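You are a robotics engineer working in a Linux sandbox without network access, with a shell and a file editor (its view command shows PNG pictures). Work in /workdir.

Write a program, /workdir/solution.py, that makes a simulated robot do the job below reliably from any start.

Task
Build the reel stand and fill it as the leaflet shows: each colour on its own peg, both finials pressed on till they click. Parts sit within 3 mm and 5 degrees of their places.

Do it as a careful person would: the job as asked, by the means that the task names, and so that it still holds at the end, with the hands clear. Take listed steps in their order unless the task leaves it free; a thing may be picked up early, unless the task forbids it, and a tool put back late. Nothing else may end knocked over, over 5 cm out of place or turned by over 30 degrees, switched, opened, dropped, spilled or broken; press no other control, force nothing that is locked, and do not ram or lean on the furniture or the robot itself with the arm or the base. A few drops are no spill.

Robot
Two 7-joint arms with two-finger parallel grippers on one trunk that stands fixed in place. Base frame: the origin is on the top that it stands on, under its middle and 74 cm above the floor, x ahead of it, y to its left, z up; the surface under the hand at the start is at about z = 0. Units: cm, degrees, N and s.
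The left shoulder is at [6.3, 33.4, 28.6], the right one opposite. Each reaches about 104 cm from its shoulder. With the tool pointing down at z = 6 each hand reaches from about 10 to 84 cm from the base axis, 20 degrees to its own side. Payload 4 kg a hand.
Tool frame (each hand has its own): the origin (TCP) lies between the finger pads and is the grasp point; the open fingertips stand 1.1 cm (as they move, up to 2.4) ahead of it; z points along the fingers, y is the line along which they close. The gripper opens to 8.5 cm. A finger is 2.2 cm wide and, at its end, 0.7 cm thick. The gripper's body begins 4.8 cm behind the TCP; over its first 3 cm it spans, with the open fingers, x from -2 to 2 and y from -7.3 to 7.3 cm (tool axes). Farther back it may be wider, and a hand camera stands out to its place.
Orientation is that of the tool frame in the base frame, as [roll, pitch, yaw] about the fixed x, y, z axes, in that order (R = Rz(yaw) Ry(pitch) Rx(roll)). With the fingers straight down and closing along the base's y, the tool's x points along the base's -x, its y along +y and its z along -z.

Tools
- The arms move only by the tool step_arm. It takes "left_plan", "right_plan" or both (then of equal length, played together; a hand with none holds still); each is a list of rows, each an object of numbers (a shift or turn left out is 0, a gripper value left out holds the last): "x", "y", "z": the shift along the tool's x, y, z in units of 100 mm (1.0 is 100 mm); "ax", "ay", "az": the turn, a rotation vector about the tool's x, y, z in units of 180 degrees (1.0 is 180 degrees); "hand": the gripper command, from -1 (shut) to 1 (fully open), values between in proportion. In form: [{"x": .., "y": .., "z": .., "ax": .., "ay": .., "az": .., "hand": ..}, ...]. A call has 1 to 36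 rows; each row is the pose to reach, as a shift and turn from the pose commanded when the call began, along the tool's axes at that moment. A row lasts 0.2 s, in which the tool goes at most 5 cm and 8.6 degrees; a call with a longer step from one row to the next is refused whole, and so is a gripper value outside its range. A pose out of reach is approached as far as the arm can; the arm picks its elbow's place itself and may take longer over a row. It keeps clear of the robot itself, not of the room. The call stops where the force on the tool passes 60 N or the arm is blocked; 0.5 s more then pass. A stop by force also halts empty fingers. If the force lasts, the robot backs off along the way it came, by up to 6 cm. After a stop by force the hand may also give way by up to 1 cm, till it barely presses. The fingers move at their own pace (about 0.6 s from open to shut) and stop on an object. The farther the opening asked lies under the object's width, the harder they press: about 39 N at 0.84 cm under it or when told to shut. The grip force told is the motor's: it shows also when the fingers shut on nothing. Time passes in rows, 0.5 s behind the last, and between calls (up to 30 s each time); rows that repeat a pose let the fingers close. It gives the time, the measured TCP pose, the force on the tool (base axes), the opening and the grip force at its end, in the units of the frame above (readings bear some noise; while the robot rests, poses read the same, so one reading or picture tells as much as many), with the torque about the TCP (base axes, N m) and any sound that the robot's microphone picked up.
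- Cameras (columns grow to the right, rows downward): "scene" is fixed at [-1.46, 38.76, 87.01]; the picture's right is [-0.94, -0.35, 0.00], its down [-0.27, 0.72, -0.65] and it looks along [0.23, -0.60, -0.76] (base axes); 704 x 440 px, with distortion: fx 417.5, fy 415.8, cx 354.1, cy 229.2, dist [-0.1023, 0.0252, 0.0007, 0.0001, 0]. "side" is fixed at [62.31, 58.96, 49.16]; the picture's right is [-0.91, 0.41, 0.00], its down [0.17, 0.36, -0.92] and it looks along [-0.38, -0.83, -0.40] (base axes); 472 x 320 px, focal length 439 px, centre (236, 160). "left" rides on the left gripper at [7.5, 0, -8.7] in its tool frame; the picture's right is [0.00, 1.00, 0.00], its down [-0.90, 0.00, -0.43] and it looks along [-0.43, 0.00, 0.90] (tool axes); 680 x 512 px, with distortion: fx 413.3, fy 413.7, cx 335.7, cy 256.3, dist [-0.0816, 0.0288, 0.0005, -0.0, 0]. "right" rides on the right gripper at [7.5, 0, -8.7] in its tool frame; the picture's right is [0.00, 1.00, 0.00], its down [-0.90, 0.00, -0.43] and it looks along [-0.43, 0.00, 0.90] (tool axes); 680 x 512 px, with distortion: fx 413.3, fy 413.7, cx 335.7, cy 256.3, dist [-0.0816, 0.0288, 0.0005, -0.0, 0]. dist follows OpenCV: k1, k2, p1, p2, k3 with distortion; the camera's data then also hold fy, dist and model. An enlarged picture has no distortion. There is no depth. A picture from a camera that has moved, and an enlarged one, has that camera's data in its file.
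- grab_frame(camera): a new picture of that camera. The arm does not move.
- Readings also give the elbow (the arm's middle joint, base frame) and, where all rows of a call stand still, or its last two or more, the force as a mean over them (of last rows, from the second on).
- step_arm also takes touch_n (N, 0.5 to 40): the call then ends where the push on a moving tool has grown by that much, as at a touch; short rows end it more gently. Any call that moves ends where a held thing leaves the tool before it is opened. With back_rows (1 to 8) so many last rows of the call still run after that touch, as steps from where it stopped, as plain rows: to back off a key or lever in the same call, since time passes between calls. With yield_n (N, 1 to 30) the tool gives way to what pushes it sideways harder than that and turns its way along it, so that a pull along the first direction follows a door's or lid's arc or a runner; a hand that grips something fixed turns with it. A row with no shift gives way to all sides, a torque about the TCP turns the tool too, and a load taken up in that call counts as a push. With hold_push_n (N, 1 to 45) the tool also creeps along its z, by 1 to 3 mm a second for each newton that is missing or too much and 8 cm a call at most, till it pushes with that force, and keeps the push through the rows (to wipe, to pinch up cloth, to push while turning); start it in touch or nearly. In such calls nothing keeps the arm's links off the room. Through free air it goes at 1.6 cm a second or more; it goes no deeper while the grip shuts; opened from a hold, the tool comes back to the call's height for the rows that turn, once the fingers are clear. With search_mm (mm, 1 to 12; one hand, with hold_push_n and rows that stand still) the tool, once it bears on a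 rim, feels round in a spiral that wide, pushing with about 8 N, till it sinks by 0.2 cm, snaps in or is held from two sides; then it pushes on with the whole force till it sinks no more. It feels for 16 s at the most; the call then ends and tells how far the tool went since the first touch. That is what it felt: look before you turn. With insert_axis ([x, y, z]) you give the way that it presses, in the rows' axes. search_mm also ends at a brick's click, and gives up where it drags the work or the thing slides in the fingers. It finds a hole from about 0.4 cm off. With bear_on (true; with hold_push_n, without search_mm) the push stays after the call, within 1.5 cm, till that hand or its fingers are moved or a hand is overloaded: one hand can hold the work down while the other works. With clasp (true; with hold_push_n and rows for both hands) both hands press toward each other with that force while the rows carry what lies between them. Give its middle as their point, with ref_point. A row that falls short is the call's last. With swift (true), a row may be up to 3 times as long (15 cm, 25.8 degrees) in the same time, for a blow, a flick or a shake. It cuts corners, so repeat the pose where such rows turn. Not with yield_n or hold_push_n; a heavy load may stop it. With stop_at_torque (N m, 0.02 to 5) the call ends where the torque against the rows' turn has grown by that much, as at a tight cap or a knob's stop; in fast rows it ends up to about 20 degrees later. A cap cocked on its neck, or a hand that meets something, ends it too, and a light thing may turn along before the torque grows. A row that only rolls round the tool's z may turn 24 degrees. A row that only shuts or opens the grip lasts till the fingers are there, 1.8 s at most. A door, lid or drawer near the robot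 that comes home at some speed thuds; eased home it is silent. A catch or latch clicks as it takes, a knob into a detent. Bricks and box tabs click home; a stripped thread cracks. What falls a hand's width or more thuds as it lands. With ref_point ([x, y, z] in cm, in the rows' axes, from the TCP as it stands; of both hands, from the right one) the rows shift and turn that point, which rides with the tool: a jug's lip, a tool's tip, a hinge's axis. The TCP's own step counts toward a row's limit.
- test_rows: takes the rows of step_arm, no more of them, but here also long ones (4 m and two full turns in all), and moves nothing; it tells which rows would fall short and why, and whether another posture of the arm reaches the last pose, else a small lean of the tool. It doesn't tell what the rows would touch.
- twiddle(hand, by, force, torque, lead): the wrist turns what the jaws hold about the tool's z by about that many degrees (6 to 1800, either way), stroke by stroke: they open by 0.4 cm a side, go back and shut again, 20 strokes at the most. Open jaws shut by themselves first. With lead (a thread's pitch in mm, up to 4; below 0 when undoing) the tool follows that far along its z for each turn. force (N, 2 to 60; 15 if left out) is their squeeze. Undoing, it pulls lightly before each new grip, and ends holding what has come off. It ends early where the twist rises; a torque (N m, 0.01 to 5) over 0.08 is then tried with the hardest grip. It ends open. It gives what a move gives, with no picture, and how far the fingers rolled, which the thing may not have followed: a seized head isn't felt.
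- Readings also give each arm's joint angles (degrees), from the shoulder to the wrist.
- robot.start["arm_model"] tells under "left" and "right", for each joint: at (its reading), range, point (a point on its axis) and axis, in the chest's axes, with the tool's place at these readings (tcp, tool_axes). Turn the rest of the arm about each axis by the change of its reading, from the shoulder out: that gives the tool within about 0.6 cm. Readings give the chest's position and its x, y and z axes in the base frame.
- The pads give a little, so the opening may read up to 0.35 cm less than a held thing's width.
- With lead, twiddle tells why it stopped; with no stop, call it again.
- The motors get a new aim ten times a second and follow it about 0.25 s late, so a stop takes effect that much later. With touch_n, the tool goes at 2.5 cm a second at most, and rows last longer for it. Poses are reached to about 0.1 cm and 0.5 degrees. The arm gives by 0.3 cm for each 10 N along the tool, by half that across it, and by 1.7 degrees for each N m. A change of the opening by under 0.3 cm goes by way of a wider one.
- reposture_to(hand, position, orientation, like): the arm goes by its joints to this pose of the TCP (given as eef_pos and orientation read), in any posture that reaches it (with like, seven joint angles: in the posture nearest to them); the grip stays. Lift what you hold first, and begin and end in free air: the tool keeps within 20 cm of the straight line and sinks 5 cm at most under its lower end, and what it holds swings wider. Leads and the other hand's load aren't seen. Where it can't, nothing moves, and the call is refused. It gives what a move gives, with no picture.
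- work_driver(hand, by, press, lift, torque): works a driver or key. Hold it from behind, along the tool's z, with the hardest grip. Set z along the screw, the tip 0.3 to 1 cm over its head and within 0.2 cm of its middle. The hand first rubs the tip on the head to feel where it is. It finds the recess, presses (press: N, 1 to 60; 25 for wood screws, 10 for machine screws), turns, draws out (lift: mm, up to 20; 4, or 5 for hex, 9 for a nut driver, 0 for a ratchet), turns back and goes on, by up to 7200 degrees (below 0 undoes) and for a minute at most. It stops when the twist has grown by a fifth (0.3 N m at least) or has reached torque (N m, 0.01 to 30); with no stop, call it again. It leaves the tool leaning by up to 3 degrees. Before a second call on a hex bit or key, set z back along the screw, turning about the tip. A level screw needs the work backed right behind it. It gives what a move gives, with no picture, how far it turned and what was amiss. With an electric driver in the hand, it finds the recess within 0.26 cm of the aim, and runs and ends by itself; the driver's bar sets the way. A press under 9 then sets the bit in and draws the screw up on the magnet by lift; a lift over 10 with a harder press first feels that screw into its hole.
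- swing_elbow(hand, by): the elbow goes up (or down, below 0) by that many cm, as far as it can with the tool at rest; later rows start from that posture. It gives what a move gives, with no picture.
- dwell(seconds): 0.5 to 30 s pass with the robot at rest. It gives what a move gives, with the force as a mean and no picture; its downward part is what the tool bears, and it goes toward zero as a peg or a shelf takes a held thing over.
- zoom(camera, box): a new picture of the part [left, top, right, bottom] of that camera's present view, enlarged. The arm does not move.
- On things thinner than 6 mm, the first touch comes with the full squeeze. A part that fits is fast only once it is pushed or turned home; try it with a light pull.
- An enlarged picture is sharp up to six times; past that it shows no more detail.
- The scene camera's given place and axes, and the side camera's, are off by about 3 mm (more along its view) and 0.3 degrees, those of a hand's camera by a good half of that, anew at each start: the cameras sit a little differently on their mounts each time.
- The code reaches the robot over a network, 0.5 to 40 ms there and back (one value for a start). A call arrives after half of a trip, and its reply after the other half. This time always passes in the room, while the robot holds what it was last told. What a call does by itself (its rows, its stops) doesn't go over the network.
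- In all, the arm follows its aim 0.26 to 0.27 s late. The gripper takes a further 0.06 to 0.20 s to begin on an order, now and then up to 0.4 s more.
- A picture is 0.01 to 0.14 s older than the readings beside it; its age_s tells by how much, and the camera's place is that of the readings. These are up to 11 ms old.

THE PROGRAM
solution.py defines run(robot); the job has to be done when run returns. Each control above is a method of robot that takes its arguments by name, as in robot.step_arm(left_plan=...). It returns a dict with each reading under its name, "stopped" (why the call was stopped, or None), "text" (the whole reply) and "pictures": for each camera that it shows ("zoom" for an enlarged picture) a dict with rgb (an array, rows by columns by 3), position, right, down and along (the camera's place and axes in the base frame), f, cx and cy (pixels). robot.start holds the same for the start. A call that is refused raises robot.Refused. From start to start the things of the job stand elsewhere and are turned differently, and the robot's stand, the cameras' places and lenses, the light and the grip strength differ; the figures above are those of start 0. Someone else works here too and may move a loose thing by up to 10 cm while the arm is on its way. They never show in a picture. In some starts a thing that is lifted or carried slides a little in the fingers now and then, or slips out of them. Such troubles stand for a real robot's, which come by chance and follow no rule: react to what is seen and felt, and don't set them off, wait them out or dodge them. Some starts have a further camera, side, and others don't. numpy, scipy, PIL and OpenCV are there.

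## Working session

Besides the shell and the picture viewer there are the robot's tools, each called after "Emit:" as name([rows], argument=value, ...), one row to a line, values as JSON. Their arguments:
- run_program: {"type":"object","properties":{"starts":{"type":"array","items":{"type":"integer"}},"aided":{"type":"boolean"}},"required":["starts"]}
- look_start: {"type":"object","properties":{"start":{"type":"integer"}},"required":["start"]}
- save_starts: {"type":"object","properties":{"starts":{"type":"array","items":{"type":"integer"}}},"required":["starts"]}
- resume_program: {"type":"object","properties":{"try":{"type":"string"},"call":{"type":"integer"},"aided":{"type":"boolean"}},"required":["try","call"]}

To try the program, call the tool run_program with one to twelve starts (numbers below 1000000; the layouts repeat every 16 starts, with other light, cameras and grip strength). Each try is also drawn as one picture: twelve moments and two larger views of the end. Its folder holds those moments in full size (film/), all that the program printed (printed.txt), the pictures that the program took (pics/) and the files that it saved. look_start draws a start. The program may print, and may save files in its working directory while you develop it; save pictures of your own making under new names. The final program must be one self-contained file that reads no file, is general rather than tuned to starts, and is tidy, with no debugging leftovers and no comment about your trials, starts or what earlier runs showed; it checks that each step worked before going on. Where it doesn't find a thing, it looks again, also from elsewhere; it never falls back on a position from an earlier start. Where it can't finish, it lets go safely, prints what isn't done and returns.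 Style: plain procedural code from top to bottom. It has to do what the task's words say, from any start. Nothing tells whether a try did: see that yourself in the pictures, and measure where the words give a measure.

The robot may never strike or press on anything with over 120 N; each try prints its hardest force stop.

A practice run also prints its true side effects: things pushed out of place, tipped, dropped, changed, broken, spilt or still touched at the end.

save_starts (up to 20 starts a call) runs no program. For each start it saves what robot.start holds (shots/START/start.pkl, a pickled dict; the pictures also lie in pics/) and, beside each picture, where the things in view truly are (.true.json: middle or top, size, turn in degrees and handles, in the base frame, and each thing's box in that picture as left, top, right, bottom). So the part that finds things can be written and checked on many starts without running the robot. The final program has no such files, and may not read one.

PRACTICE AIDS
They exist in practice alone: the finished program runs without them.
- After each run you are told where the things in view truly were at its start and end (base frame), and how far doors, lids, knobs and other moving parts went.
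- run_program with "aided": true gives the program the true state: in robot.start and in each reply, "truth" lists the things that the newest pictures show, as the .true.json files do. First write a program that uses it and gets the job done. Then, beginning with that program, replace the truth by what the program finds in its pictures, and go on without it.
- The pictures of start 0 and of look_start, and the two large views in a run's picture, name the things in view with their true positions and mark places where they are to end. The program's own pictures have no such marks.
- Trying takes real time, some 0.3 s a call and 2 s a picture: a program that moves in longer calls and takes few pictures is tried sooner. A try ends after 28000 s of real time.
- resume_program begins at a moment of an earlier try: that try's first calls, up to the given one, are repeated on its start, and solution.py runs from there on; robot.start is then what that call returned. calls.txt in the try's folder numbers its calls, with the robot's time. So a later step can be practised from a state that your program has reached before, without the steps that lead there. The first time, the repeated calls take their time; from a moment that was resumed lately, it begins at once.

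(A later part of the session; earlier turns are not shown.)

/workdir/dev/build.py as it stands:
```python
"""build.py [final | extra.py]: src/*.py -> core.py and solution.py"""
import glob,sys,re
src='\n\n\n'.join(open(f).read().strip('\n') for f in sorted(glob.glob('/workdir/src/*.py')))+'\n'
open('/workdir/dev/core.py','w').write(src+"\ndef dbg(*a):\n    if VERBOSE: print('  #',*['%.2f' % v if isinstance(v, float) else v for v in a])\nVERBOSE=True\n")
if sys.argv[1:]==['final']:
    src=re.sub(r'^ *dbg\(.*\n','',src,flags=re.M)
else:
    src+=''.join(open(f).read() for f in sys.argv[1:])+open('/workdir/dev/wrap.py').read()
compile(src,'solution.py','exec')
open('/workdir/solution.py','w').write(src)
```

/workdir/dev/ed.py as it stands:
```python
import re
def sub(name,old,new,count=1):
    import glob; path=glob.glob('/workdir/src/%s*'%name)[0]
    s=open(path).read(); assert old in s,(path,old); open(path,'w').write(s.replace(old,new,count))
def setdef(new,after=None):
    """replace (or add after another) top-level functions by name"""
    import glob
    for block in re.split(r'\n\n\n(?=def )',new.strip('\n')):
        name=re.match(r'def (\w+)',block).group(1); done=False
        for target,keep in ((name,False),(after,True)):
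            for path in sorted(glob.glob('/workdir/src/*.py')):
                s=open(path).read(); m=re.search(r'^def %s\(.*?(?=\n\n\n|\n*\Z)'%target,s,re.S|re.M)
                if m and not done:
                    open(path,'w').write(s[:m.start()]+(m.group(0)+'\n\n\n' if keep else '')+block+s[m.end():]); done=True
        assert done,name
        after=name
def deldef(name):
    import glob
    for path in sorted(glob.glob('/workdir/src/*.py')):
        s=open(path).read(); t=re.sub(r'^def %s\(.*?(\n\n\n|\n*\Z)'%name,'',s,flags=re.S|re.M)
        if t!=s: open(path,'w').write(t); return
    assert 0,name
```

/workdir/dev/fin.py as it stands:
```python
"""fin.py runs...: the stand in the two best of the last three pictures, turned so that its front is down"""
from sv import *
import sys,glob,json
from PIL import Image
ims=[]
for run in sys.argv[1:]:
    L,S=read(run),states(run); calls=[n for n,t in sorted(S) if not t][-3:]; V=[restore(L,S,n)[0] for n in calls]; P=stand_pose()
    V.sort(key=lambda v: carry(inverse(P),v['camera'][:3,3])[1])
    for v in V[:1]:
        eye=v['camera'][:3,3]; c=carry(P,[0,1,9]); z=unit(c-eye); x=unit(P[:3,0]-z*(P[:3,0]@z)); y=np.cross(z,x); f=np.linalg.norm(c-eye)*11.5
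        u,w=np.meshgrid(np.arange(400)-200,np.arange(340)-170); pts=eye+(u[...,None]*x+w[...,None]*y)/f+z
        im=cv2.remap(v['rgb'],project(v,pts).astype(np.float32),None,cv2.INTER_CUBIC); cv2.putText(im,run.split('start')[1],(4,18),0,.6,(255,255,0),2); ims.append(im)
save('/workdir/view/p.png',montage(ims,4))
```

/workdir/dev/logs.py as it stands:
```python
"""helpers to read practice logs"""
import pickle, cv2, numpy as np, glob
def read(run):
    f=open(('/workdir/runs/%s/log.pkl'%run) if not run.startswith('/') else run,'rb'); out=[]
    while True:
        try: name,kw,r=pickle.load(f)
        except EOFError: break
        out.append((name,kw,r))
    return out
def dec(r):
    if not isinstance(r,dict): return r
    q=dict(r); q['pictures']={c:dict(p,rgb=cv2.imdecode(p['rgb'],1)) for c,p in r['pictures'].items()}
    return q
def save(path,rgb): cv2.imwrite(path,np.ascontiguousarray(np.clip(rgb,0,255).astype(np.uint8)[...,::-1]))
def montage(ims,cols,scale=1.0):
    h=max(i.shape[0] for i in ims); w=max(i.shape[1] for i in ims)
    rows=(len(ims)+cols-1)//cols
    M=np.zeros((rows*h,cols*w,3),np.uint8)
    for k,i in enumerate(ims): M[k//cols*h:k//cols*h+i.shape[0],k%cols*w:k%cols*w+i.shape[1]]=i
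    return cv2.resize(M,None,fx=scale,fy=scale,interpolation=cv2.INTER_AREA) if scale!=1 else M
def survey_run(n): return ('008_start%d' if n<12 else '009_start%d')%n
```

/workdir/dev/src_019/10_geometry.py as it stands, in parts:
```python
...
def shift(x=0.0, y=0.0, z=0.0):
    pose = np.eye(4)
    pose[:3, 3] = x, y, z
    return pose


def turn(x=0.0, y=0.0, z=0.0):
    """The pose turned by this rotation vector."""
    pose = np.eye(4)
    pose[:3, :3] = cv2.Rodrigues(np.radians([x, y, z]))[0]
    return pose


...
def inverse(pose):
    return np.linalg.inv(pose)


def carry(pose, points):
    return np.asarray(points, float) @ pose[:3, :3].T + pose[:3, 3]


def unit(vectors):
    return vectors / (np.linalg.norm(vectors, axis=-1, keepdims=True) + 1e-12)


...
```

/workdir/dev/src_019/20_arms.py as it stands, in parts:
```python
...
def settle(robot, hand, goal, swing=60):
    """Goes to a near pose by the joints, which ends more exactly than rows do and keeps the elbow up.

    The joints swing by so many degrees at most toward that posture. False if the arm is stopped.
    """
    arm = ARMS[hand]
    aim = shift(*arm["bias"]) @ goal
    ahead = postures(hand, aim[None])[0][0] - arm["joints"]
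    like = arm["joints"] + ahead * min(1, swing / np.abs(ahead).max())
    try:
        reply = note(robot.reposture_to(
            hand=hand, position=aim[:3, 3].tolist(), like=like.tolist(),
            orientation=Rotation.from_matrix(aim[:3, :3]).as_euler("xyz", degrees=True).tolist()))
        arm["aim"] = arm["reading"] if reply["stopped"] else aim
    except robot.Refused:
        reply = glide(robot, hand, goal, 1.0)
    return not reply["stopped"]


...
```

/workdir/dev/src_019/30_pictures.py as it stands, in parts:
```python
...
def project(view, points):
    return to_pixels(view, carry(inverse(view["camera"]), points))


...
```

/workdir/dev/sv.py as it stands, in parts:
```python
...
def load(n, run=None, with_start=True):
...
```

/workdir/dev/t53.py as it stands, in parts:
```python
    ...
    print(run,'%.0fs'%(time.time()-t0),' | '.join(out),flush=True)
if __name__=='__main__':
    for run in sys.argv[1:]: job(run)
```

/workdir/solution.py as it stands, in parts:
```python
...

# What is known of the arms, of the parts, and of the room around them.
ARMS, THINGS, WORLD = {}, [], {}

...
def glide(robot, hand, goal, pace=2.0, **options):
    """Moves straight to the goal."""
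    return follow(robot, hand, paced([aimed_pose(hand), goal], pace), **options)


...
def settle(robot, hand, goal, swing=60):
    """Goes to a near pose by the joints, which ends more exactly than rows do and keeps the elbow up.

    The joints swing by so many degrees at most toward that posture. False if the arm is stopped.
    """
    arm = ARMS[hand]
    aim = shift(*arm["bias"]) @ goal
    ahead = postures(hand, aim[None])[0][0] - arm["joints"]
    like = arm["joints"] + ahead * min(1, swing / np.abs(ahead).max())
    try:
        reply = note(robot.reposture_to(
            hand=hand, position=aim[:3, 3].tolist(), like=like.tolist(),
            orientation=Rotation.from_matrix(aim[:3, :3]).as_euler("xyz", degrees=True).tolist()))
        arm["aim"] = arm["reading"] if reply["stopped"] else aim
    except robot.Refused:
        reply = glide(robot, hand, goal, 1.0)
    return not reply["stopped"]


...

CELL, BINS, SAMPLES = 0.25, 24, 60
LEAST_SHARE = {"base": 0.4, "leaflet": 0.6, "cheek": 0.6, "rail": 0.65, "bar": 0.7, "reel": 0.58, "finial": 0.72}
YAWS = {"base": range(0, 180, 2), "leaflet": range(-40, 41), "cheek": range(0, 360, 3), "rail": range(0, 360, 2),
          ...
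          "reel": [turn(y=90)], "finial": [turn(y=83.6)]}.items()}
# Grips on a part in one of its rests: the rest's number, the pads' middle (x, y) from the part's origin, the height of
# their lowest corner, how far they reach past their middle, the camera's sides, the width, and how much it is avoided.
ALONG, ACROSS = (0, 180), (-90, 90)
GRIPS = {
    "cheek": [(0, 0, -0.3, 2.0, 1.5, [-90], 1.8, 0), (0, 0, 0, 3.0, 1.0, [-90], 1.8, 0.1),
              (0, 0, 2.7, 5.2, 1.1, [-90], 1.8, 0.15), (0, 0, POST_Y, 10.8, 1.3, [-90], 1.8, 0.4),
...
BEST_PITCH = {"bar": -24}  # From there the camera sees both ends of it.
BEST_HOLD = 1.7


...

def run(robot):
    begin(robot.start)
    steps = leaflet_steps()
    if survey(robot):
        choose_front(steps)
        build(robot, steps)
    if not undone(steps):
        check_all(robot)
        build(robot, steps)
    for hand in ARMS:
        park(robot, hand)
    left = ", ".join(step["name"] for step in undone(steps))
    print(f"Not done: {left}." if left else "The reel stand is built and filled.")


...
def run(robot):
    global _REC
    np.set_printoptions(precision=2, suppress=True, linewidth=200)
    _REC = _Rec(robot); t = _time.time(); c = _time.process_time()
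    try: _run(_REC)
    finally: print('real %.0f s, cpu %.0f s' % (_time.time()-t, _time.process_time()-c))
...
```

```bash
cd /workdir/dev && cat > e1.py <<'E'
from ed import *
sub('20','''        reply = glide(robot, hand, goal, 1.0)
    return not reply["stopped"]''','''        glide(robot, hand, goal, 1.0)
    return np.allclose(arm["aim"], aim, atol=1e-4)''')
sub('20','False if the arm is stopped.','False if the arm is stopped or falls short.')
sub('20','''# What is known of the arms, of the parts, and of the room around them.
''','''# What is known of the arms, of the parts (each lost, loose, held or placed), and of the room around them: the walls
# seen, bounds in place of those not seen, room that hasn't been looked at, and where the kit ends on the left.
''')
sub('60','''# Grips on a part in one of its rests: the rest's number, the pads' middle (x, y) from the part's origin, the height of
''','''ALONG, ACROSS = (0, 180), (-90, 90)
# Grips on a part in one of its rests: the rest's number, the pads' middle (x, y) from the part's origin, the height of
''')
sub('60','''avoided.
ALONG, ACROSS = (0, 180), (-90, 90)
''','''avoided.
''')
sub('60','BEST_HOLD = 1.7\n','BEST_HOLD = 1.7  # About the highest merit that a hold can have.\n')
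sub('40','CELL, BINS, SAMPLES = 0.25, 24, 60\n','# Outlines are sought on a grid of such cells, in so many directions, by so many samples each.\nCELL, BINS, SAMPLES = 0.25, 24, 60\n# The share of a part\'s edges that must show for it to count as found, and the turns in which it is sought.\n')
sub('80','''def run(robot):
''','''def run(robot):
    """Finds the kit, follows the leaflet step by step, checks the whole, and takes the hands away."""
''')
E
python3 e1.py && cd .. && python3 dev/build.py final && cp -r src dev/src_020 && cd dev && OMP_NUM_THREADS=1 python3 t53.py 017_start123 016_start112 && cd .. && grep -c dbg solution.py; grep -n '#' solution.py | cut -c1-170
```

```text
017_start123 17s red: W1/1.0 | orange: W1/0.6 W1/0.6 | blue: met154 W5/1.9
016_start112 7s 
0
13:# ------------------------------------------------------------------------------------------ poses
72:# ------------------------------------------------------------------------------------------ parts
73:# A solid is (middle, half sizes, 1 for an upright cylinder or 0 for a box). An edge sample is (point,
74:# direction, radius, shade): with a radius it stands for the outline of a round thing about that point,
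75:# and its shade tells which side is the lighter one, if that is known; with half a shade both may be alike.
76:# The stand's x runs to the right and its y to the back, as seen from its front.
78:# The reels in the leaflet's order, by rows from the top left, each with its label's tint: the logarithms
79:# of red over green, of blue over green, and of its brightness over that of the reel's white rim.
174:# The edges of the fully open fingers, in the tool's frame.
183:# The moves that leave a part looking the same.
220:# ------------------------------------------------------------------------------------------ arm model
233:# A small step in each of a pose's polar numbers (see to_polar).
236:# What is known of the arms, of the parts (each lost, loose, held or placed), and of the room around them: the walls
237:# seen, bounds in place of those not seen, room that hasn't been looked at, and where the kit ends on the left.
373:# ------------------------------------------------------------------------------------------ moving
597:# ------------------------------------------------------------------------------------------ pictures
710:# ------------------------------------------------------------------------------------------ fitting edges
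738:    if gap_between(view["tool"], pose) < 6:  # In the hand's shadow a light rim may be darker than what is behind it.
753:    # An edge lies where the light itself changes fastest; its strength is judged as the eye would.
831:# ------------------------------------------------------------------------------------------ finding parts
833:# Outlines are sought on a grid of such cells, in so many directions, by so many samples each.
835:# The share of a part's edges that must show for it to count as found, and the turns in which it is sought.
839:# The ways in which a fallen part may be turned, lying or leaning on something.
845:# How high up it may have come to rest.
847:# The ways in which a part may slide in the fingers, along and about the tool's axes.
979:    if kind == "leaflet":  # Another kit's leaflet may stand farther off; the stand's own is behind its base.
1202:# ------------------------------------------------------------------------------------------ looking around
1205:# The looks around the base once it is found: the hand, how far ahead and to the left of it, and the camera's heading.
1355:# ------------------------------------------------------------------------------------------ choosing grasps
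1358:# The ways in which a part can rest on the table. From each, one move can turn it into an earlier one.
1363:# Grips on a part in one of its rests: the rest's number, the pads' middle (x, y) from the part's origin, the height of
1364:# their lowest corner, how far they reach past their middle, the camera's sides, the width, and how much it is avoided.
1389:BEST_PITCH = {"bar": -24}  # From there the camera sees both ends of it.
1390:BEST_HOLD = 1.7  # About the highest merit that a hold can have.
1502:# ------------------------------------------------------------------------------------------ taking and placing
1504:# How far over its seat each part first meets what it goes onto, and how far off it a part may seem that is home.
1508:# A cheek goes into its slot heel first: its height over the rim, its shift along the slot, and its tilt.
1670:# ------------------------------------------------------------------------------------------ the job
```

Emit:
run_program(starts=[31002,31003,31004,31005,31006,31007,31008,31009,31010,31011,31012,31013])

```text
start 31002: the program ran to its end; ended at 1583 s after 1062 calls; force stops 0; side effects: none; picture: runs/020_start31002/film.png
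truly, at the start (base frame, cm): reel stand base middle [34.9, 17.1, 0.9], turned -85.0 degrees; stepped cheek middle [26.3, -0.9, 8.4], turned -104.0 degrees; stepped cheek middle [27.5, -10.8, 8.4], turned -115.0 degrees; peg rail middle [36.1, 34.1, 2.2], turned -2.0 degrees; peg rail middle [39.2, 56.0, 2.2], turned 5.0 degrees; peg rail middle [22.2, 42.7, 2.2], turned -169.0 degrees; white thread reel middle [10.0, -22.3, 2.2], turned 65.0 degrees; grey thread reel middle [6.5, -12.8, 2.2], turned -135.0 degrees; brown thread reel middle [38.8, -27.0, 2.2], turned -7.0 degrees; black thread reel middle [43.0, -16.7, 2.2], turned -117.0 degrees; teal thread reel middle [44.5, -32.5, 2.2], turned -6.0 degrees; blue thread reel middle [52.6, -16.7, 2.2], turned -94.0 degrees; purple thread reel middle [33.8, -25.3, 2.2], turned 178.0 degrees; pink thread reel middle [6.5, 10.3, 2.2], turned 127.0 degrees; red thread reel middle [18.9, 10.1, 2.2], turned -25.0 degrees; orange thread reel middle [65.5, -18.8, 2.2], turned -70.0 degrees
truly, at the end (base frame, cm): reel stand base middle [34.9, 17.1, 0.9], turned -85.0 degrees; stepped cheek middle [34.0, 27.5, 9.4], turned -85.0 degrees; stepped cheek middle [35.8, 6.6, 9.4], turned -85.0 degrees; peg rail middle [38.9, 17.4, 10.8], turned -85.0 degrees; peg rail middle [28.8, 16.6, 5.8], turned -85.0 degrees; peg rail middle [33.9, 17.0, 8.3], turned 95.0 degrees; white thread reel middle [28.3, 23.4, 7.0], turned -155.0 degrees; grey thread reel middle [28.6, 18.9, 7.0], turned 73.0 degrees; brown thread reel middle [29.0, 14.3, 7.0], turned 28.0 degrees; black thread reel middle [29.4, 9.6, 7.0], turned 172.0 degrees; teal thread reel middle [33.3, 23.8, 9.5], turned -42.0 degrees; blue thread reel middle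 [33.7, 19.3, 9.5], turned -75.0 degrees; purple thread reel middle [34.1, 14.6, 9.5], turned -133.0 degrees; pink thread reel middle [34.4, 10.2, 9.5], turned -19.0 degrees; red thread reel middle [38.4, 24.2, 12.0], turned -95.0 degrees; orange thread reel middle [38.7, 19.6, 12.0], turned 54.0 degrees
A part slipped out of the left hand at the step: green reel.
A part slipped out of the left hand at the step: teal reel.
A part slipped out of the right hand at the step: grey reel.
The reel stand is built and filled.

start 31003: the program ran to its end; ended at 1577 s after 1052 calls; force stops 0; side effects: none; picture: runs/020_start31003/film.png
truly, at the start (base frame, cm): reel stand base middle [26.1, -0.5, 0.9], turned -86.0 degrees; stepped cheek middle [23.1, -18.0, 8.4], turned -92.0 degrees; stepped cheek middle [25.5, -21.7, 8.4], turned -90.0 degrees; peg rail middle [27.8, 18.2, 2.2], turned 6.0 degrees; peg rail middle [28.0, 25.6, 2.2], turned 0.0 degrees; peg rail middle [30.0, 32.3, 2.2], turned 4.0 degrees; white thread reel middle [41.9, -21.0, 2.2], turned 149.0 degrees; grey thread reel middle [41.5, -29.0, 2.2], turned -144.0 degrees; brown thread reel middle [27.3, -50.2, 2.2], turned 67.0 degrees; black thread reel middle [7.9, -15.6, 2.2], turned 6.0 degrees; teal thread reel middle [26.6, -31.8, 2.2], turned -53.0 degrees; blue thread reel middle [2.0, -43.2, 2.2], turned -80.0 degrees; purple thread reel middle [32.6, -26.8, 2.2], turned 28.0 degrees; pink thread reel middle [2.7, -18.0, 2.2], turned 164.0 degrees; red thread reel middle [12.3, -24.6, 2.2], turned -43.0 degrees; orange thread reel middle [10.6, -8.9, 2.2], turned -59.0 degrees
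truly, at the end (base frame, cm): reel stand base middle [26.1, -0.5, 0.9], turned -86.0 degrees; stepped cheek middle [25.4, 10.0, 9.4], turned -86.0 degrees; stepped cheek middle [26.8, -11.0, 9.4], turned -86.0 degrees; peg rail middle [30.1, -0.3, 10.8], turned 94.0 degrees; peg rail middle [25.1, -0.6, 8.3], turned -86.0 degrees; peg rail middle [20.1, -1.0, 5.8], turned -86.0 degrees; white thread reel middle [19.6, 5.9, 7.0], turned 154.0 degrees; grey thread reel middle [19.9, 1.2, 7.0], turned -110.0 degrees; brown thread reel middle [20.2, -3.2, 7.0], turned 176.0 degrees; black thread reel middle [20.5, -7.9, 7.0], turned 95.0 degrees; teal thread reel middle [24.7, 6.3, 9.5], turned -4.0 degrees; blue thread reel middle [24.9, 1.7, 9.5], turned -159.0 degrees; purple thread reel middle [25.3, -2.9, 9.5], turned -74.0 degrees; pink thread reel middle [25.5, -7.5, 9.5], turned -116.0 degrees; red thread reel middle [29.7, 6.5, 12.0], turned -159.0 degrees; orange thread reel middle [29.9, 1.9, 12.0], turned -20.0 degrees
A part slipped out of the right hand at the step: left cheek.
A part slipped out of the left hand at the step: orange reel.
The reel stand is built and filled.

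start 31004: the program ran to its end; ended at 1367 s after 952 calls; force stops 0; side effects: none; picture: runs/020_start31004/film.png
truly, at the start (base frame, cm): reel stand base middle [24.9, 10.9, 0.9], turned -86.0 degrees; stepped cheek middle [27.2, -6.0, 8.4], turned -89.0 degrees; stepped cheek middle [28.0, -11.0, 8.4], turned -82.0 degrees; peg rail middle [24.2, 29.1, 2.2], turned 2.0 degrees; peg rail middle [23.8, 37.4, 2.2], turned -1.0 degrees; peg rail middle [26.4, 45.3, 2.2], turned 167.0 degrees; white thread reel middle [10.3, -6.0, 2.2], turned -114.0 degrees; grey thread reel middle [28.5, -23.0, 2.2], turned 94.0 degrees; brown thread reel middle [21.7, -36.5, 2.2], turned -2.0 degrees; black thread reel middle [5.3, 10.9, 2.2], turned 155.0 degrees; teal thread reel middle [28.0, -28.1, 2.2], turned -27.0 degrees; blue thread reel middle [44.3, -12.4, 2.2], turned -110.0 degrees; purple thread reel middle [35.9, -32.3, 2.2], turned -2.0 degrees; pink thread reel middle [34.4, -17.3, 2.2], turned 158.0 degrees; red thread reel middle [24.9, -17.2, 2.2], turned -166.0 degrees; orange thread reel middle [0.2, -22.2, 2.2], turned -52.0 degrees
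truly, at the end (base frame, cm): reel stand base middle [24.9, 10.9, 0.9], turned -86.0 degrees; stepped cheek middle [24.1, 21.4, 9.4], turned -86.0 degrees; stepped cheek middle [25.6, 0.4, 9.4], turned -86.0 degrees; peg rail middle [19.0, 10.5, 5.8], turned -86.0 degrees; peg rail middle [28.9, 11.1, 10.8], turned -86.0 degrees; peg rail middle [23.9, 10.8, 8.3], turned 94.0 degrees; white thread reel middle [18.5, 17.4, 7.0], turned -80.0 degrees; grey thread reel middle [18.8, 12.8, 7.0], turned -141.0 degrees; brown thread reel middle [19.2, 8.2, 7.0], turned 167.0 degrees; black thread reel middle [19.4, 3.6, 7.0], turned 10.0 degrees; teal thread reel middle [23.5, 17.7, 9.5], turned 38.0 degrees; blue thread reel middle [23.8, 13.1, 9.5], turned -32.0 degrees; purple thread reel middle [24.1, 8.5, 9.5], turned 107.0 degrees; pink thread reel middle [24.4, 3.9, 9.5], turned 87.0 degrees; red thread reel middle [28.4, 18.0, 12.0], turned -87.0 degrees; orange thread reel middle [28.8, 13.4, 12.0], turned 162.0 degrees
The reel stand is built and filled.

start 31005: the program ran to its end; ended at 1373 s after 939 calls; force stops 0; side effects: none; picture: runs/020_start31005/film.png
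truly, at the start (base frame, cm): reel stand base middle [21.3, 6.3, 0.9], turned -6.0 degrees; stepped cheek middle [33.7, -9.0, 8.4], turned -102.0 degrees; stepped cheek middle [31.0, -15.4, 8.4], turned -87.0 degrees; peg rail middle [25.2, 23.9, 2.2], turned -3.0 degrees; peg rail middle [31.0, 29.9, 2.2], turned -1.0 degrees; peg rail middle [28.7, 42.1, 2.2], turned -21.0 degrees; white thread reel middle [33.0, -28.7, 2.2], turned -60.0 degrees; grey thread reel middle [7.6, -14.4, 2.2], turned -38.0 degrees; brown thread reel middle [63.1, -21.0, 2.2], turned 43.0 degrees; black thread reel middle [22.5, -44.9, 2.2], turned -40.0 degrees; teal thread reel middle [41.6, -36.3, 2.2], turned -35.0 degrees; blue thread reel middle [24.6, -29.5, 2.2], turned 39.0 degrees; purple thread reel middle [53.4, -28.8, 2.2], turned 55.0 degrees; pink thread reel middle [51.8, -36.0, 2.2], turned -85.0 degrees; red thread reel middle [49.0, -17.0, 2.2], turned 41.0 degrees; orange thread reel middle [17.9, -29.6, 2.2], turned 29.0 degrees
truly, at the end (base frame, cm): reel stand base middle [21.4, 6.3, 0.9], turned -6.0 degrees; stepped cheek middle [31.8, 5.2, 9.4], turned 174.0 degrees; stepped cheek middle [10.9, 7.5, 9.4], turned 174.0 degrees; peg rail middle [22.0, 12.4, 5.8], turned -6.0 degrees; peg rail middle [21.5, 7.4, 8.3], turned -6.0 degrees; peg rail middle [21.0, 2.3, 10.8], turned -6.0 degrees; white thread reel middle [28.9, 11.7, 7.0], turned -126.0 degrees; grey thread reel middle [24.3, 12.2, 7.0], turned 46.0 degrees; brown thread reel middle [19.7, 12.6, 7.0], turned -129.0 degrees; black thread reel middle [15.2, 13.1, 7.0], turned -17.0 degrees; teal thread reel middle [28.3, 6.6, 9.5], turned -86.0 degrees; blue thread reel middle [23.8, 7.0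, 9.5], turned -12.0 degrees; purple thread reel middle [19.2, 7.7, 9.5], turned -28.0 degrees; pink thread reel middle [14.6, 8.2, 9.5], turned 44.0 degrees; red thread reel middle [27.9, 1.5, 12.0], turned 35.0 degrees; orange thread reel middle [23.3, 2.1, 12.0], turned -8.0 degrees
The reel stand is built and filled.

start 31006: the program ran to its end; ended at 1414 s after 971 calls; force stops 0; side effects: none; picture: runs/020_start31006/film.png
truly, at the start (base frame, cm): reel stand base middle [22.8, 6.6, 0.9], turned -164.0 degrees; stepped cheek middle [19.3, -11.4, 8.4], turned -86.0 degrees; stepped cheek middle [30.5, -16.7, 8.4], turned -90.0 degrees; peg rail middle [34.9, 25.3, 2.2], turned 0.0 degrees; peg rail middle [27.7, 32.2, 2.2], turned 0.0 degrees; peg rail middle [30.9, 44.7, 2.2], turned -164.0 degrees; white thread reel middle [26.7, -27.2, 2.2], turned 125.0 degrees; grey thread reel middle [55.3, -33.2, 2.2], turned -81.0 degrees; brown thread reel middle [35.5, -10.3, 2.2], turned 29.0 degrees; black thread reel middle [34.9, -21.2, 2.2], turned 43.0 degrees; teal thread reel middle [46.3, -48.3, 2.2], turned -40.0 degrees; blue thread reel middle [47.1, -22.1, 2.2], turned -34.0 degrees; purple thread reel middle [24.5, -44.4, 2.2], turned -68.0 degrees; pink thread reel middle [16.9, -45.5, 2.2], turned -144.0 degrees; red thread reel middle [43.1, -34.3, 2.2], turned -57.0 degrees; orange thread reel middle [42.4, -27.9, 2.2], turned -7.0 degrees
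truly, at the end (base frame, cm): reel stand base middle [22.8, 6.6, 0.9], turned -164.0 degrees; stepped cheek middle [12.8, 3.7, 9.4], turned -164.0 degrees; stepped cheek middle [32.9, 9.6, 9.4], turned -164.0 degrees; peg rail middle [21.1, 12.4, 5.8], turned 16.0 degrees; peg rail middle [22.6, 7.5, 8.3], turned 16.0 degrees; peg rail middle [24.0, 2.7, 10.8], turned -164.0 degrees; white thread reel middle [27.8, 14.3, 7.0], turned 140.0 degrees; grey thread reel middle [23.4, 13.0, 7.0], turned 55.0 degrees; brown thread reel middle [19.0, 11.8, 7.0], turned 120.0 degrees; black thread reel middle [14.4, 10.5, 7.0], turned 179.0 degrees; teal thread reel middle [29.2, 9.4, 9.5], turned -113.0 degrees; blue thread reel middle [24.8, 8.1, 9.5], turned -18.0 degrees; purple thread reel middle [20.4, 6.9, 9.5], turned -96.0 degrees; pink thread reel middle [16.0, 5.7, 9.5], turned -158.0 degrees; red thread reel middle [30.6, 4.6, 12.0], turned -41.0 degrees; orange thread reel middle [26.3, 3.4, 12.0], turned 55.0 degrees
The reel stand is built and filled.

start 31007: the program ran to its end; ended at 1326 s after 941 calls; force stops 0; side effects: none; picture: runs/020_start31007/film.png
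truly, at the start (base frame, cm): reel stand base middle [23.9, 14.8, 0.9], turned 168.0 degrees; stepped cheek middle [28.9, -1.1, 8.4], turned -87.0 degrees; stepped cheek middle [23.5, -5.9, 8.4], turned -87.0 degrees; peg rail middle [33.6, 32.9, 2.2], turned -176.0 degrees; peg rail middle [38.3, 40.9, 2.2], turned -4.0 degrees; peg rail middle [29.6, 52.2, 2.2], turned 7.0 degrees; white thread reel middle [20.4, -18.4, 2.2], turned -145.0 degrees; grey thread reel middle [26.7, -26.4, 2.2], turned 31.0 degrees; brown thread reel middle [33.5, -33.3, 2.2], turned -166.0 degrees; black thread reel middle [50.2, -2.7, 2.2], turned -175.0 degrees; teal thread reel middle [49.3, 7.1, 2.2], turned -16.0 degrees; blue thread reel middle [10.7, -5.9, 2.2], turned -58.0 degrees; purple thread reel middle [35.6, -8.6, 2.2], turned 150.0 degrees; pink thread reel middle [37.0, -18.5, 2.2], turned -142.0 degrees; red thread reel middle [63.0, -12.1, 2.2], turned -7.0 degrees; orange thread reel middle [43.6, -31.1, 2.2], turned 101.0 degrees
truly, at the end (base frame, cm): reel stand base middle [23.9, 14.8, 0.9], turned 168.0 degrees; stepped cheek middle [13.6, 16.9, 9.4], turned 168.0 degrees; stepped cheek middle [34.2, 12.7, 9.4], turned 168.0 degrees; peg rail middle [25.2, 20.7, 5.8], turned -12.0 degrees; peg rail middle [24.2, 15.7, 8.3], turned -11.0 degrees; peg rail middle [23.2, 10.9, 10.8], turned -12.0 degrees; white thread reel middle [31.9, 19.3, 7.0], turned -126.0 degrees; grey thread reel middle [27.4, 20.2, 7.0], turned 49.0 degrees; brown thread reel middle [22.9, 21.2, 7.0], turned -88.0 degrees; black thread reel middle [18.4, 22.1, 7.0], turned -171.0 degrees; teal thread reel middle [30.9, 14.3, 9.5], turned -72.0 degrees; blue thread reel middle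 [26.5, 15.3, 9.5], turned -55.0 degrees; purple thread reel middle [21.9, 16.1, 9.5], turned 139.0 degrees; pink thread reel middle [17.4, 17.1, 9.5], turned -49.0 degrees; red thread reel middle [29.9, 9.4, 12.0], turned -64.0 degrees; orange thread reel middle [25.4, 10.3, 12.0], turned 165.0 degrees
The reel stand is built and filled.

start 31008: the program ran to its end; ended at 1233 s after 881 calls; force stops 0; side effects: none; picture: runs/020_start31008/film.png
truly, at the start (base frame, cm): reel stand base middle [26.8, -25.7, 0.9], turned 168.0 degrees; stepped cheek middle [30.9, -41.3, 8.4], turned -94.0 degrees; stepped cheek middle [23.5, -50.5, 8.4], turned -87.0 degrees; peg rail middle [38.9, -7.5, 2.2], turned 1.0 degrees; peg rail middle [29.5, -0.3, 2.2], turned -5.0 degrees; peg rail middle [32.9, 13.0, 2.2], turned -163.0 degrees; white thread reel middle [6.1, -56.4, 2.2], turned 30.0 degrees; grey thread reel middle [44.0, -50.8, 2.2], turned 35.0 degrees; brown thread reel middle [36.3, -65.6, 2.2], turned -59.0 degrees; black thread reel middle [36.9, -59.2, 2.2], turned -106.0 degrees; teal thread reel middle [50.8, -58.8, 2.2], turned -6.0 degrees; blue thread reel middle [45.3, -42.9, 2.2], turned 86.0 degrees; purple thread reel middle [27.3, -61.2, 2.2], turned 65.0 degrees; pink thread reel middle [13.6, -42.6, 2.2], turned -99.0 degrees; red thread reel middle [19.4, -57.9, 2.2], turned 148.0 degrees; orange thread reel middle [51.9, -50.8, 2.2], turned 90.0 degrees
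truly, at the end (base frame, cm): reel stand base middle [26.8, -25.7, 0.9], turned 168.0 degrees; stepped cheek middle [37.0, -27.9, 9.4], turned -12.0 degrees; stepped cheek middle [16.5, -23.5, 9.4], turned -12.0 degrees; peg rail middle [27.7, -21.8, 10.8], turned -12.0 degrees; peg rail middle [26.5, -26.7, 8.3], turned -12.0 degrees; peg rail middle [25.5, -31.6, 5.8], turned 168.0 degrees; white thread reel middle [18.7, -30.2, 7.0], turned 107.0 degrees; grey thread reel middle [23.3, -31.2, 7.0], turned -82.0 degrees; brown thread reel middle [27.6, -32.1, 7.0], turned 4.0 degrees; black thread reel middle [32.2, -33.0, 7.0], turned -119.0 degrees; teal thread reel middle [19.8, -25.1, 9.5], turned 177.0 degrees; blue thread reel middle [24.2, -26.2, 9.5], turned -46.0 degrees; purple thread reel middle [28.7, -27.2, 9.5], turned 68.0 degrees; pink thread reel middle [33.2, -28.2, 9.5], turned -96.0 degrees; red thread reel middle [21.0, -20.4, 12.0], turned 150.0 degrees; orange thread reel middle [25.5, -21.3, 12.0], turned 138.0 degrees
The reel stand is built and filled.

start 31009: the program ran to its end; ended at 1214 s after 876 calls; force stops 0; side effects: none; picture: runs/020_start31009/film.png
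truly, at the start (base frame, cm): reel stand base middle [25.7, -27.7, 0.9], turned 6.0 degrees; stepped cheek middle [30.9, -42.5, 8.4], turned -92.0 degrees; stepped cheek middle [27.5, -48.8, 8.4], turned -96.0 degrees; peg rail middle [29.9, -9.4, 2.2], turned 2.0 degrees; peg rail middle [42.3, 0.7, 2.2], turned -9.0 degrees; peg rail middle [16.7, 11.4, 2.2], turned -5.0 degrees; white thread reel middle [27.4, -57.3, 2.2], turned -84.0 degrees; grey thread reel middle [22.1, -58.0, 2.2], turned -132.0 degrees; brown thread reel middle [49.4, -71.5, 2.2], turned 91.0 degrees; black thread reel middle [46.4, -60.9, 2.2], turned -31.0 degrees; teal thread reel middle [1.5, -40.6, 2.2], turned -72.0 degrees; blue thread reel middle [17.6, -65.9, 2.2], turned 24.0 degrees; purple thread reel middle [28.6, -67.0, 2.2], turned -87.0 degrees; pink thread reel middle [39.1, -60.7, 2.2], turned 68.0 degrees; red thread reel middle [12.9, -43.6, 2.2], turned 123.0 degrees; orange thread reel middle [30.9, -77.0, 2.2], turned -159.0 degrees
truly, at the end (base frame, cm): reel stand base middle [25.7, -27.6, 0.9], turned 7.0 degrees; stepped cheek middle [36.1, -26.4, 9.4], turned 6.0 degrees; stepped cheek middle [15.3, -28.8, 9.4], turned 7.0 degrees; peg rail middle [25.3, -23.6, 10.8], turned 6.0 degrees; peg rail middle [26.4, -33.7, 5.8], turned 6.0 degrees; peg rail middle [25.9, -28.7, 8.3], turned 6.0 degrees; white thread reel middle [19.6, -34.5, 7.0], turned -138.0 degrees; grey thread reel middle [24.0, -34.0, 7.0], turned -110.0 degrees; brown thread reel middle [28.7, -33.4, 7.0], turned -82.0 degrees; black thread reel middle [33.2, -32.9, 7.0], turned -70.0 degrees; teal thread reel middle [19.0, -29.5, 9.5], turned -6.0 degrees; blue thread reel middle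 [23.6, -28.9, 9.5], turned 15.0 degrees; purple thread reel middle [28.1, -28.5, 9.5], turned -5.0 degrees; pink thread reel middle [32.8, -27.9, 9.5], turned 74.0 degrees; red thread reel middle [18.5, -24.4, 12.0], turned -156.0 degrees; orange thread reel middle [23.1, -23.8, 12.0], turned 163.0 degrees
The reel stand is built and filled.

start 31010: the program ran to its end; ended at 1358 s after 931 calls; force stops 0; side effects: none; picture: runs/020_start31010/film.png
truly, at the start (base frame, cm): reel stand base middle [30.9, 6.4, 0.9], turned -81.0 degrees; stepped cheek middle [24.7, -10.1, 8.4], turned -88.0 degrees; stepped cheek middle [31.4, -18.8, 8.4], turned -91.0 degrees; peg rail middle [33.1, 25.1, 2.2], turned -2.0 degrees; peg rail middle [31.3, 31.9, 2.2], turned -3.0 degrees; peg rail middle [30.3, 38.1, 2.2], turned -1.0 degrees; white thread reel middle [45.9, -31.3, 2.2], turned 89.0 degrees; grey thread reel middle [38.9, -38.8, 2.2], turned -85.0 degrees; brown thread reel middle [6.8, -7.7, 2.2], turned -23.0 degrees; black thread reel middle [35.5, -46.8, 2.2], turned -159.0 degrees; teal thread reel middle [56.8, -21.7, 2.2], turned 166.0 degrees; blue thread reel middle [32.8, -25.8, 2.2], turned 31.0 degrees; purple thread reel middle [37.4, -12.6, 2.2], turned 104.0 degrees; pink thread reel middle [20.6, -31.6, 2.2], turned 141.0 degrees; red thread reel middle [63.3, -20.8, 2.2], turned 25.0 degrees; orange thread reel middle [11.6, -13.1, 2.2], turned -173.0 degrees
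truly, at the end (base frame, cm): reel stand base middle [30.9, 6.4, 0.9], turned -81.0 degrees; stepped cheek middle [29.3, 16.8, 9.4], turned -81.0 degrees; stepped cheek middle [32.5, -4.0, 9.4], turned -81.0 degrees; peg rail middle [25.0, 5.5, 5.8], turned -82.0 degrees; peg rail middle [29.9, 6.3, 8.3], turned 98.0 degrees; peg rail middle [34.9, 7.0, 10.8], turned -82.0 degrees; white thread reel middle [23.9, 12.3, 7.0], turned -27.0 degrees; grey thread reel middle [24.6, 7.8, 7.0], turned 28.0 degrees; brown thread reel middle [25.4, 3.2, 7.0], turned -149.0 degrees; black thread reel middle [25.9, -1.4, 7.0], turned -30.0 degrees; teal thread reel middle [28.9, 13.0, 9.5], turned -76.0 degrees; blue thread reel middle [29.5, 8.5, 9.5], turned 129.0 degrees; purple thread reel middle [30.3, 4.0, 9.5], turned 142.0 degrees; pink thread reel middle [30.9, -0.6, 9.5], turned -150.0 degrees; red thread reel middle [33.9, 13.8, 12.0], turned 64.0 degrees; orange thread reel middle [34.5, 9.3, 12.0], turned -120.0 degrees
The reel stand is built and filled.

start 31011: the program ran to its end; ended at 2334 s after 1518 calls; force stops 0; side effects: none; picture: runs/020_start31011/film.png
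truly, at the start (base frame, cm): reel stand base middle [30.4, -2.6, 0.9], turned -90.0 degrees; stepped cheek middle [35.5, -19.7, 8.4], turned -97.0 degrees; stepped cheek middle [22.6, -27.6, 8.4], turned -81.0 degrees; peg rail middle [30.6, 13.7, 2.2], turned 0.0 degrees; peg rail middle [28.4, 22.3, 2.2], turned 12.0 degrees; peg rail middle [30.2, 36.4, 2.2], turned -170.0 degrees; white thread reel middle [56.9, -28.8, 2.2], turned -17.0 degrees; grey thread reel middle [35.1, -29.4, 2.2], turned -39.0 degrees; brown thread reel middle [6.2, -14.9, 2.2], turned 110.0 degrees; black thread reel middle [57.5, -42.8, 2.2], turned -174.0 degrees; teal thread reel middle [46.2, -54.5, 2.2], turned -10.0 degrees; blue thread reel middle [41.0, -27.8, 2.2], turned -45.0 degrees; purple thread reel middle [16.8, -35.4, 2.2], turned 87.0 degrees; pink thread reel middle [14.9, -16.4, 2.2], turned 109.0 degrees; red thread reel middle [23.4, -39.9, 2.2], turned -92.0 degrees; orange thread reel middle [27.2, -48.7, 2.2], turned 17.0 degrees
truly, at the end (base frame, cm): reel stand base middle [30.4, -2.5, 0.9], turned -90.0 degrees; stepped cheek middle [30.3, 8.0, 9.4], turned -90.0 degrees; stepped cheek middle [30.4, -13.0, 9.4], turned -90.0 degrees; peg rail middle [34.4, -2.5, 10.8], turned -90.0 degrees; peg rail middle [24.4, -2.5, 5.8], turned 90.0 degrees; peg rail middle [29.3, -2.5, 8.3], turned -89.0 degrees; white thread reel middle [24.4, 4.4, 7.0], turned 43.0 degrees; grey thread reel middle [24.5, -0.3, 7.0], turned 51.0 degrees; brown thread reel middle [24.5, -4.8, 7.0], turned -40.0 degrees; black thread reel middle [24.5, -9.5, 7.0], turned -104.0 degrees; teal thread reel middle [29.3, 4.3, 9.5], turned 15.0 degrees; blue thread reel middle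 [29.4, -0.3, 9.5], turned -26.0 degrees; purple thread reel middle [29.3, -4.8, 9.5], turned -137.0 degrees; pink thread reel middle [29.4, -9.5, 9.5], turned 35.0 degrees; red thread reel middle [34.4, 4.4, 12.0], turned -26.0 degrees; orange thread reel middle [34.4, -0.2, 12.0], turned -118.0 degrees
A part slipped out of the right hand at the step: left finial.
The reel stand is built and filled.

start 31012: the program ran to its end; ended at 1352 s after 960 calls; force stops 0; side effects: none; picture: runs/020_start31012/film.png
truly, at the start (base frame, cm): reel stand base middle [24.8, -34.1, 0.9], turned -79.0 degrees; stepped cheek middle [28.3, -52.1, 8.4], turned -95.0 degrees; stepped cheek middle [28.6, -57.1, 8.4], turned -90.0 degrees; peg rail middle [35.9, -15.9, 2.2], turned 3.0 degrees; peg rail middle [54.1, -9.1, 2.2], turned -177.0 degrees; peg rail middle [18.8, 2.1, 2.2], turned -169.0 degrees; white thread reel middle [32.3, -83.2, 2.2], turned 64.0 degrees; grey thread reel middle [47.1, -74.7, 2.2], turned 31.0 degrees; brown thread reel middle [41.7, -45.4, 2.2], turned 94.0 degrees; black thread reel middle [47.8, -58.9, 2.2], turned 142.0 degrees; teal thread reel middle [11.2, -83.4, 2.2], turned -106.0 degrees; blue thread reel middle [1.5, -63.9, 2.2], turned -113.0 degrees; purple thread reel middle [26.1, -73.9, 2.2], turned -149.0 degrees; pink thread reel middle [42.5, -54.0, 2.2], turned 176.0 degrees; red thread reel middle [41.2, -64.9, 2.2], turned -160.0 degrees; orange thread reel middle [29.6, -63.5, 2.2], turned 91.0 degrees
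truly, at the end (base frame, cm): reel stand base middle [24.8, -34.1, 0.9], turned -79.0 degrees; stepped cheek middle [22.8, -23.8, 9.4], turned 101.0 degrees; stepped cheek middle [26.9, -44.4, 9.4], turned 101.0 degrees; peg rail middle [30.7, -32.9, 5.8], turned -79.0 degrees; peg rail middle [20.9, -34.8, 10.8], turned 101.0 degrees; peg rail middle [25.8, -33.8, 8.3], turned 101.0 degrees; white thread reel middle [32.1, -39.6, 7.0], turned 74.0 degrees; grey thread reel middle [31.2, -35.2, 7.0], turned -64.0 degrees; brown thread reel middle [30.2, -30.6, 7.0], turned 150.0 degrees; black thread reel middle [29.3, -26.1, 7.0], turned 63.0 degrees; teal thread reel middle [27.2, -40.6, 9.5], turned -80.0 degrees; blue thread reel middle [26.3, -36.0, 9.5], turned -42.0 degrees; purple thread reel middle [25.5, -31.6, 9.5], turned 177.0 degrees; pink thread reel middle [24.5, -27.0, 9.5], turned -113.0 degrees; red thread reel middle [22.1, -41.5, 12.0], turned -29.0 degrees; orange thread reel middle [21.3, -37.0, 12.0], turned 72.0 degrees
The reel stand is built and filled.

start 31013: the program ran to its end; ended at 1406 s after 960 calls; force stops 0; side effects: none; picture: runs/020_start31013/film.png
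truly, at the start (base frame, cm): reel stand base middle [29.2, 4.4, 0.9], turned -94.0 degrees; stepped cheek middle [28.1, -12.8, 8.4], turned -86.0 degrees; stepped cheek middle [28.2, -18.5, 8.4], turned -91.0 degrees; peg rail middle [27.7, 21.6, 2.2], turned 0.0 degrees; peg rail middle [31.5, 29.2, 2.2], turned 5.0 degrees; peg rail middle [30.5, 37.6, 2.2], turned 3.0 degrees; white thread reel middle [47.9, -37.2, 2.2], turned 51.0 degrees; grey thread reel middle [43.2, -12.7, 2.2], turned 93.0 degrees; brown thread reel middle [23.9, -29.2, 2.2], turned 44.0 degrees; black thread reel middle [57.0, -31.6, 2.2], turned 141.0 degrees; teal thread reel middle [54.5, -20.2, 2.2], turned 143.0 degrees; blue thread reel middle [30.9, -24.1, 2.2], turned 92.0 degrees; purple thread reel middle [13.7, -26.1, 2.2], turned 61.0 degrees; pink thread reel middle [11.9, -3.5, 2.2], turned 144.0 degrees; red thread reel middle [12.3, -12.2, 2.2], turned -14.0 degrees; orange thread reel middle [30.6, -35.0, 2.2], turned 137.0 degrees
truly, at the end (base frame, cm): reel stand base middle [29.2, 4.4, 0.9], turned -94.0 degrees; stepped cheek middle [30.0, 14.8, 9.4], turned -94.0 degrees; stepped cheek middle [28.4, -6.1, 9.4], turned -94.0 degrees; peg rail middle [23.2, 4.8, 5.8], turned -95.0 degrees; peg rail middle [28.1, 4.4, 8.3], turned 86.0 degrees; peg rail middle [33.1, 4.1, 10.8], turned -94.0 degrees; white thread reel middle [23.7, 11.7, 7.0], turned 151.0 degrees; grey thread reel middle [23.4, 7.1, 7.0], turned -166.0 degrees; brown thread reel middle [23.0, 2.5, 7.0], turned 144.0 degrees; black thread reel middle [22.6, -2.0, 7.0], turned -135.0 degrees; teal thread reel middle [28.7, 11.2, 9.5], turned 154.0 degrees; blue thread reel middle [28.3,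 6.7, 9.5], turned 117.0 degrees; purple thread reel middle [27.9, 2.0, 9.5], turned -94.0 degrees; pink thread reel middle [27.6, -2.6, 9.5], turned 49.0 degrees; red thread reel middle [33.7, 10.9, 12.0], turned 57.0 degrees; orange thread reel middle [33.3, 6.4, 12.0], turned 134.0 degrees
The reel stand is built and filled.
```

```bash
cd /workdir && ls runs/020_start31011/pics | tail -4 && cat runs/020_start31011/pics/$(ls runs/020_start31011/pics | grep json | tail -1) | cut -c1-500; echo; tail -3 runs/020_start31011/calls.txt | cut -c1-300; grep -c snap runs/020_*/calls.txt; cat > dev/fin2.py <<'E'
"""fin2.py runs...: like fin.py, for runs of the final build (no log)"""
from sv import *
import sys,glob,json
from PIL import Image
ims=[]
def pic(f):
    d=json.load(open(f)); cam=shift(*d['position']); cam[:3,:3]=np.c_[d['right'],d['down'],d['along']]
    return dict(rgb=np.array(Image.open(f[:-4]+'png').convert('RGB')),camera=cam,focal=np.array([d['f'],d.get('fy',d['f'])]),middle=np.array([d['cx'],d['cy']]),dist=np.array(d.get('dist',np.zeros(5))))
if __name__=='__main__':
  for run in sys.argv[1:]:
    s=int(run.split('start')[1])
    b=[t for f in glob.glob(f'../shots/{s%16}/pics/*.true.json') for t in json.load(open(f))['things'] if 'stand base' in t['name']][0]
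    P=shift(*b['centre'][:2])@turn(z=b['yaw']+180*(s%16 in (0,4,7,13)))
    F=sorted(glob.glob(f'../runs/{run}/pics/*.json'),key=lambda f:int(f.split('/')[-1].split('_')[0]))[-3:]
    v=min(map(pic,F),key=lambda v: carry(inverse(P),v['camera'][:3,3])[1])
    eye=v['camera'][:3,3]; c=carry(P,[0,1,9]); z=unit(c-eye); x=unit(P[:3,0]-z*(P[:3,0]@z)); y=np.cross(z,x); f=np.linalg.norm(c-eye)*11.5
    u,w=np.meshgrid(np.arange(400)-200,np.arange(340)-170); pts=eye+(u[...,None]*x+w[...,None]*y)/f+z
    im=cv2.remap(v['rgb'],project(v,pts).astype(np.float32),None,cv2.INTER_CUBIC); cv2.putText(im,str(s),(4,18),0,.6,(255,255,0),2); ims.append(im)
  save('/workdir/view/p.png',montage(ims,4))
E
cd dev && python3 fin2.py $(cd ../runs; ls -d 020_*)
```

```text
977_left.json
977_left.png
983_left.json
983_left.png
{"position": [37.6, -17.3, 45.97], "right": [-0.9845, -0.1754, 0.001], "down": [-0.1508, 0.849, 0.5064], "along": [-0.0896, 0.4984, -0.8623], "f": 413.3, "cx": 335.7, "cy": 256.3, "fy": 413.7, "dist": [-0.0816, 0.0288, 0.0005, -0.0, 0], "model": "radial", "age_s": 0.045}

1516 2330.4 s reposture_to
1517 2332.2 s reposture_to
1518 2334.3 s reposture_to
runs/020_start31002/calls.txt:0
runs/020_start31003/calls.txt:0
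runs/020_start31004/calls.txt:0
runs/020_start31005/calls.txt:0
runs/020_start31006/calls.txt:0
runs/020_start31007/calls.txt:0
runs/020_start31008/calls.txt:0
runs/020_start31009/calls.txt:0
runs/020_start31010/calls.txt:0
runs/020_start31011/calls.txt:0
runs/020_start31012/calls.txt:0
runs/020_start31013/calls.txt:0
```

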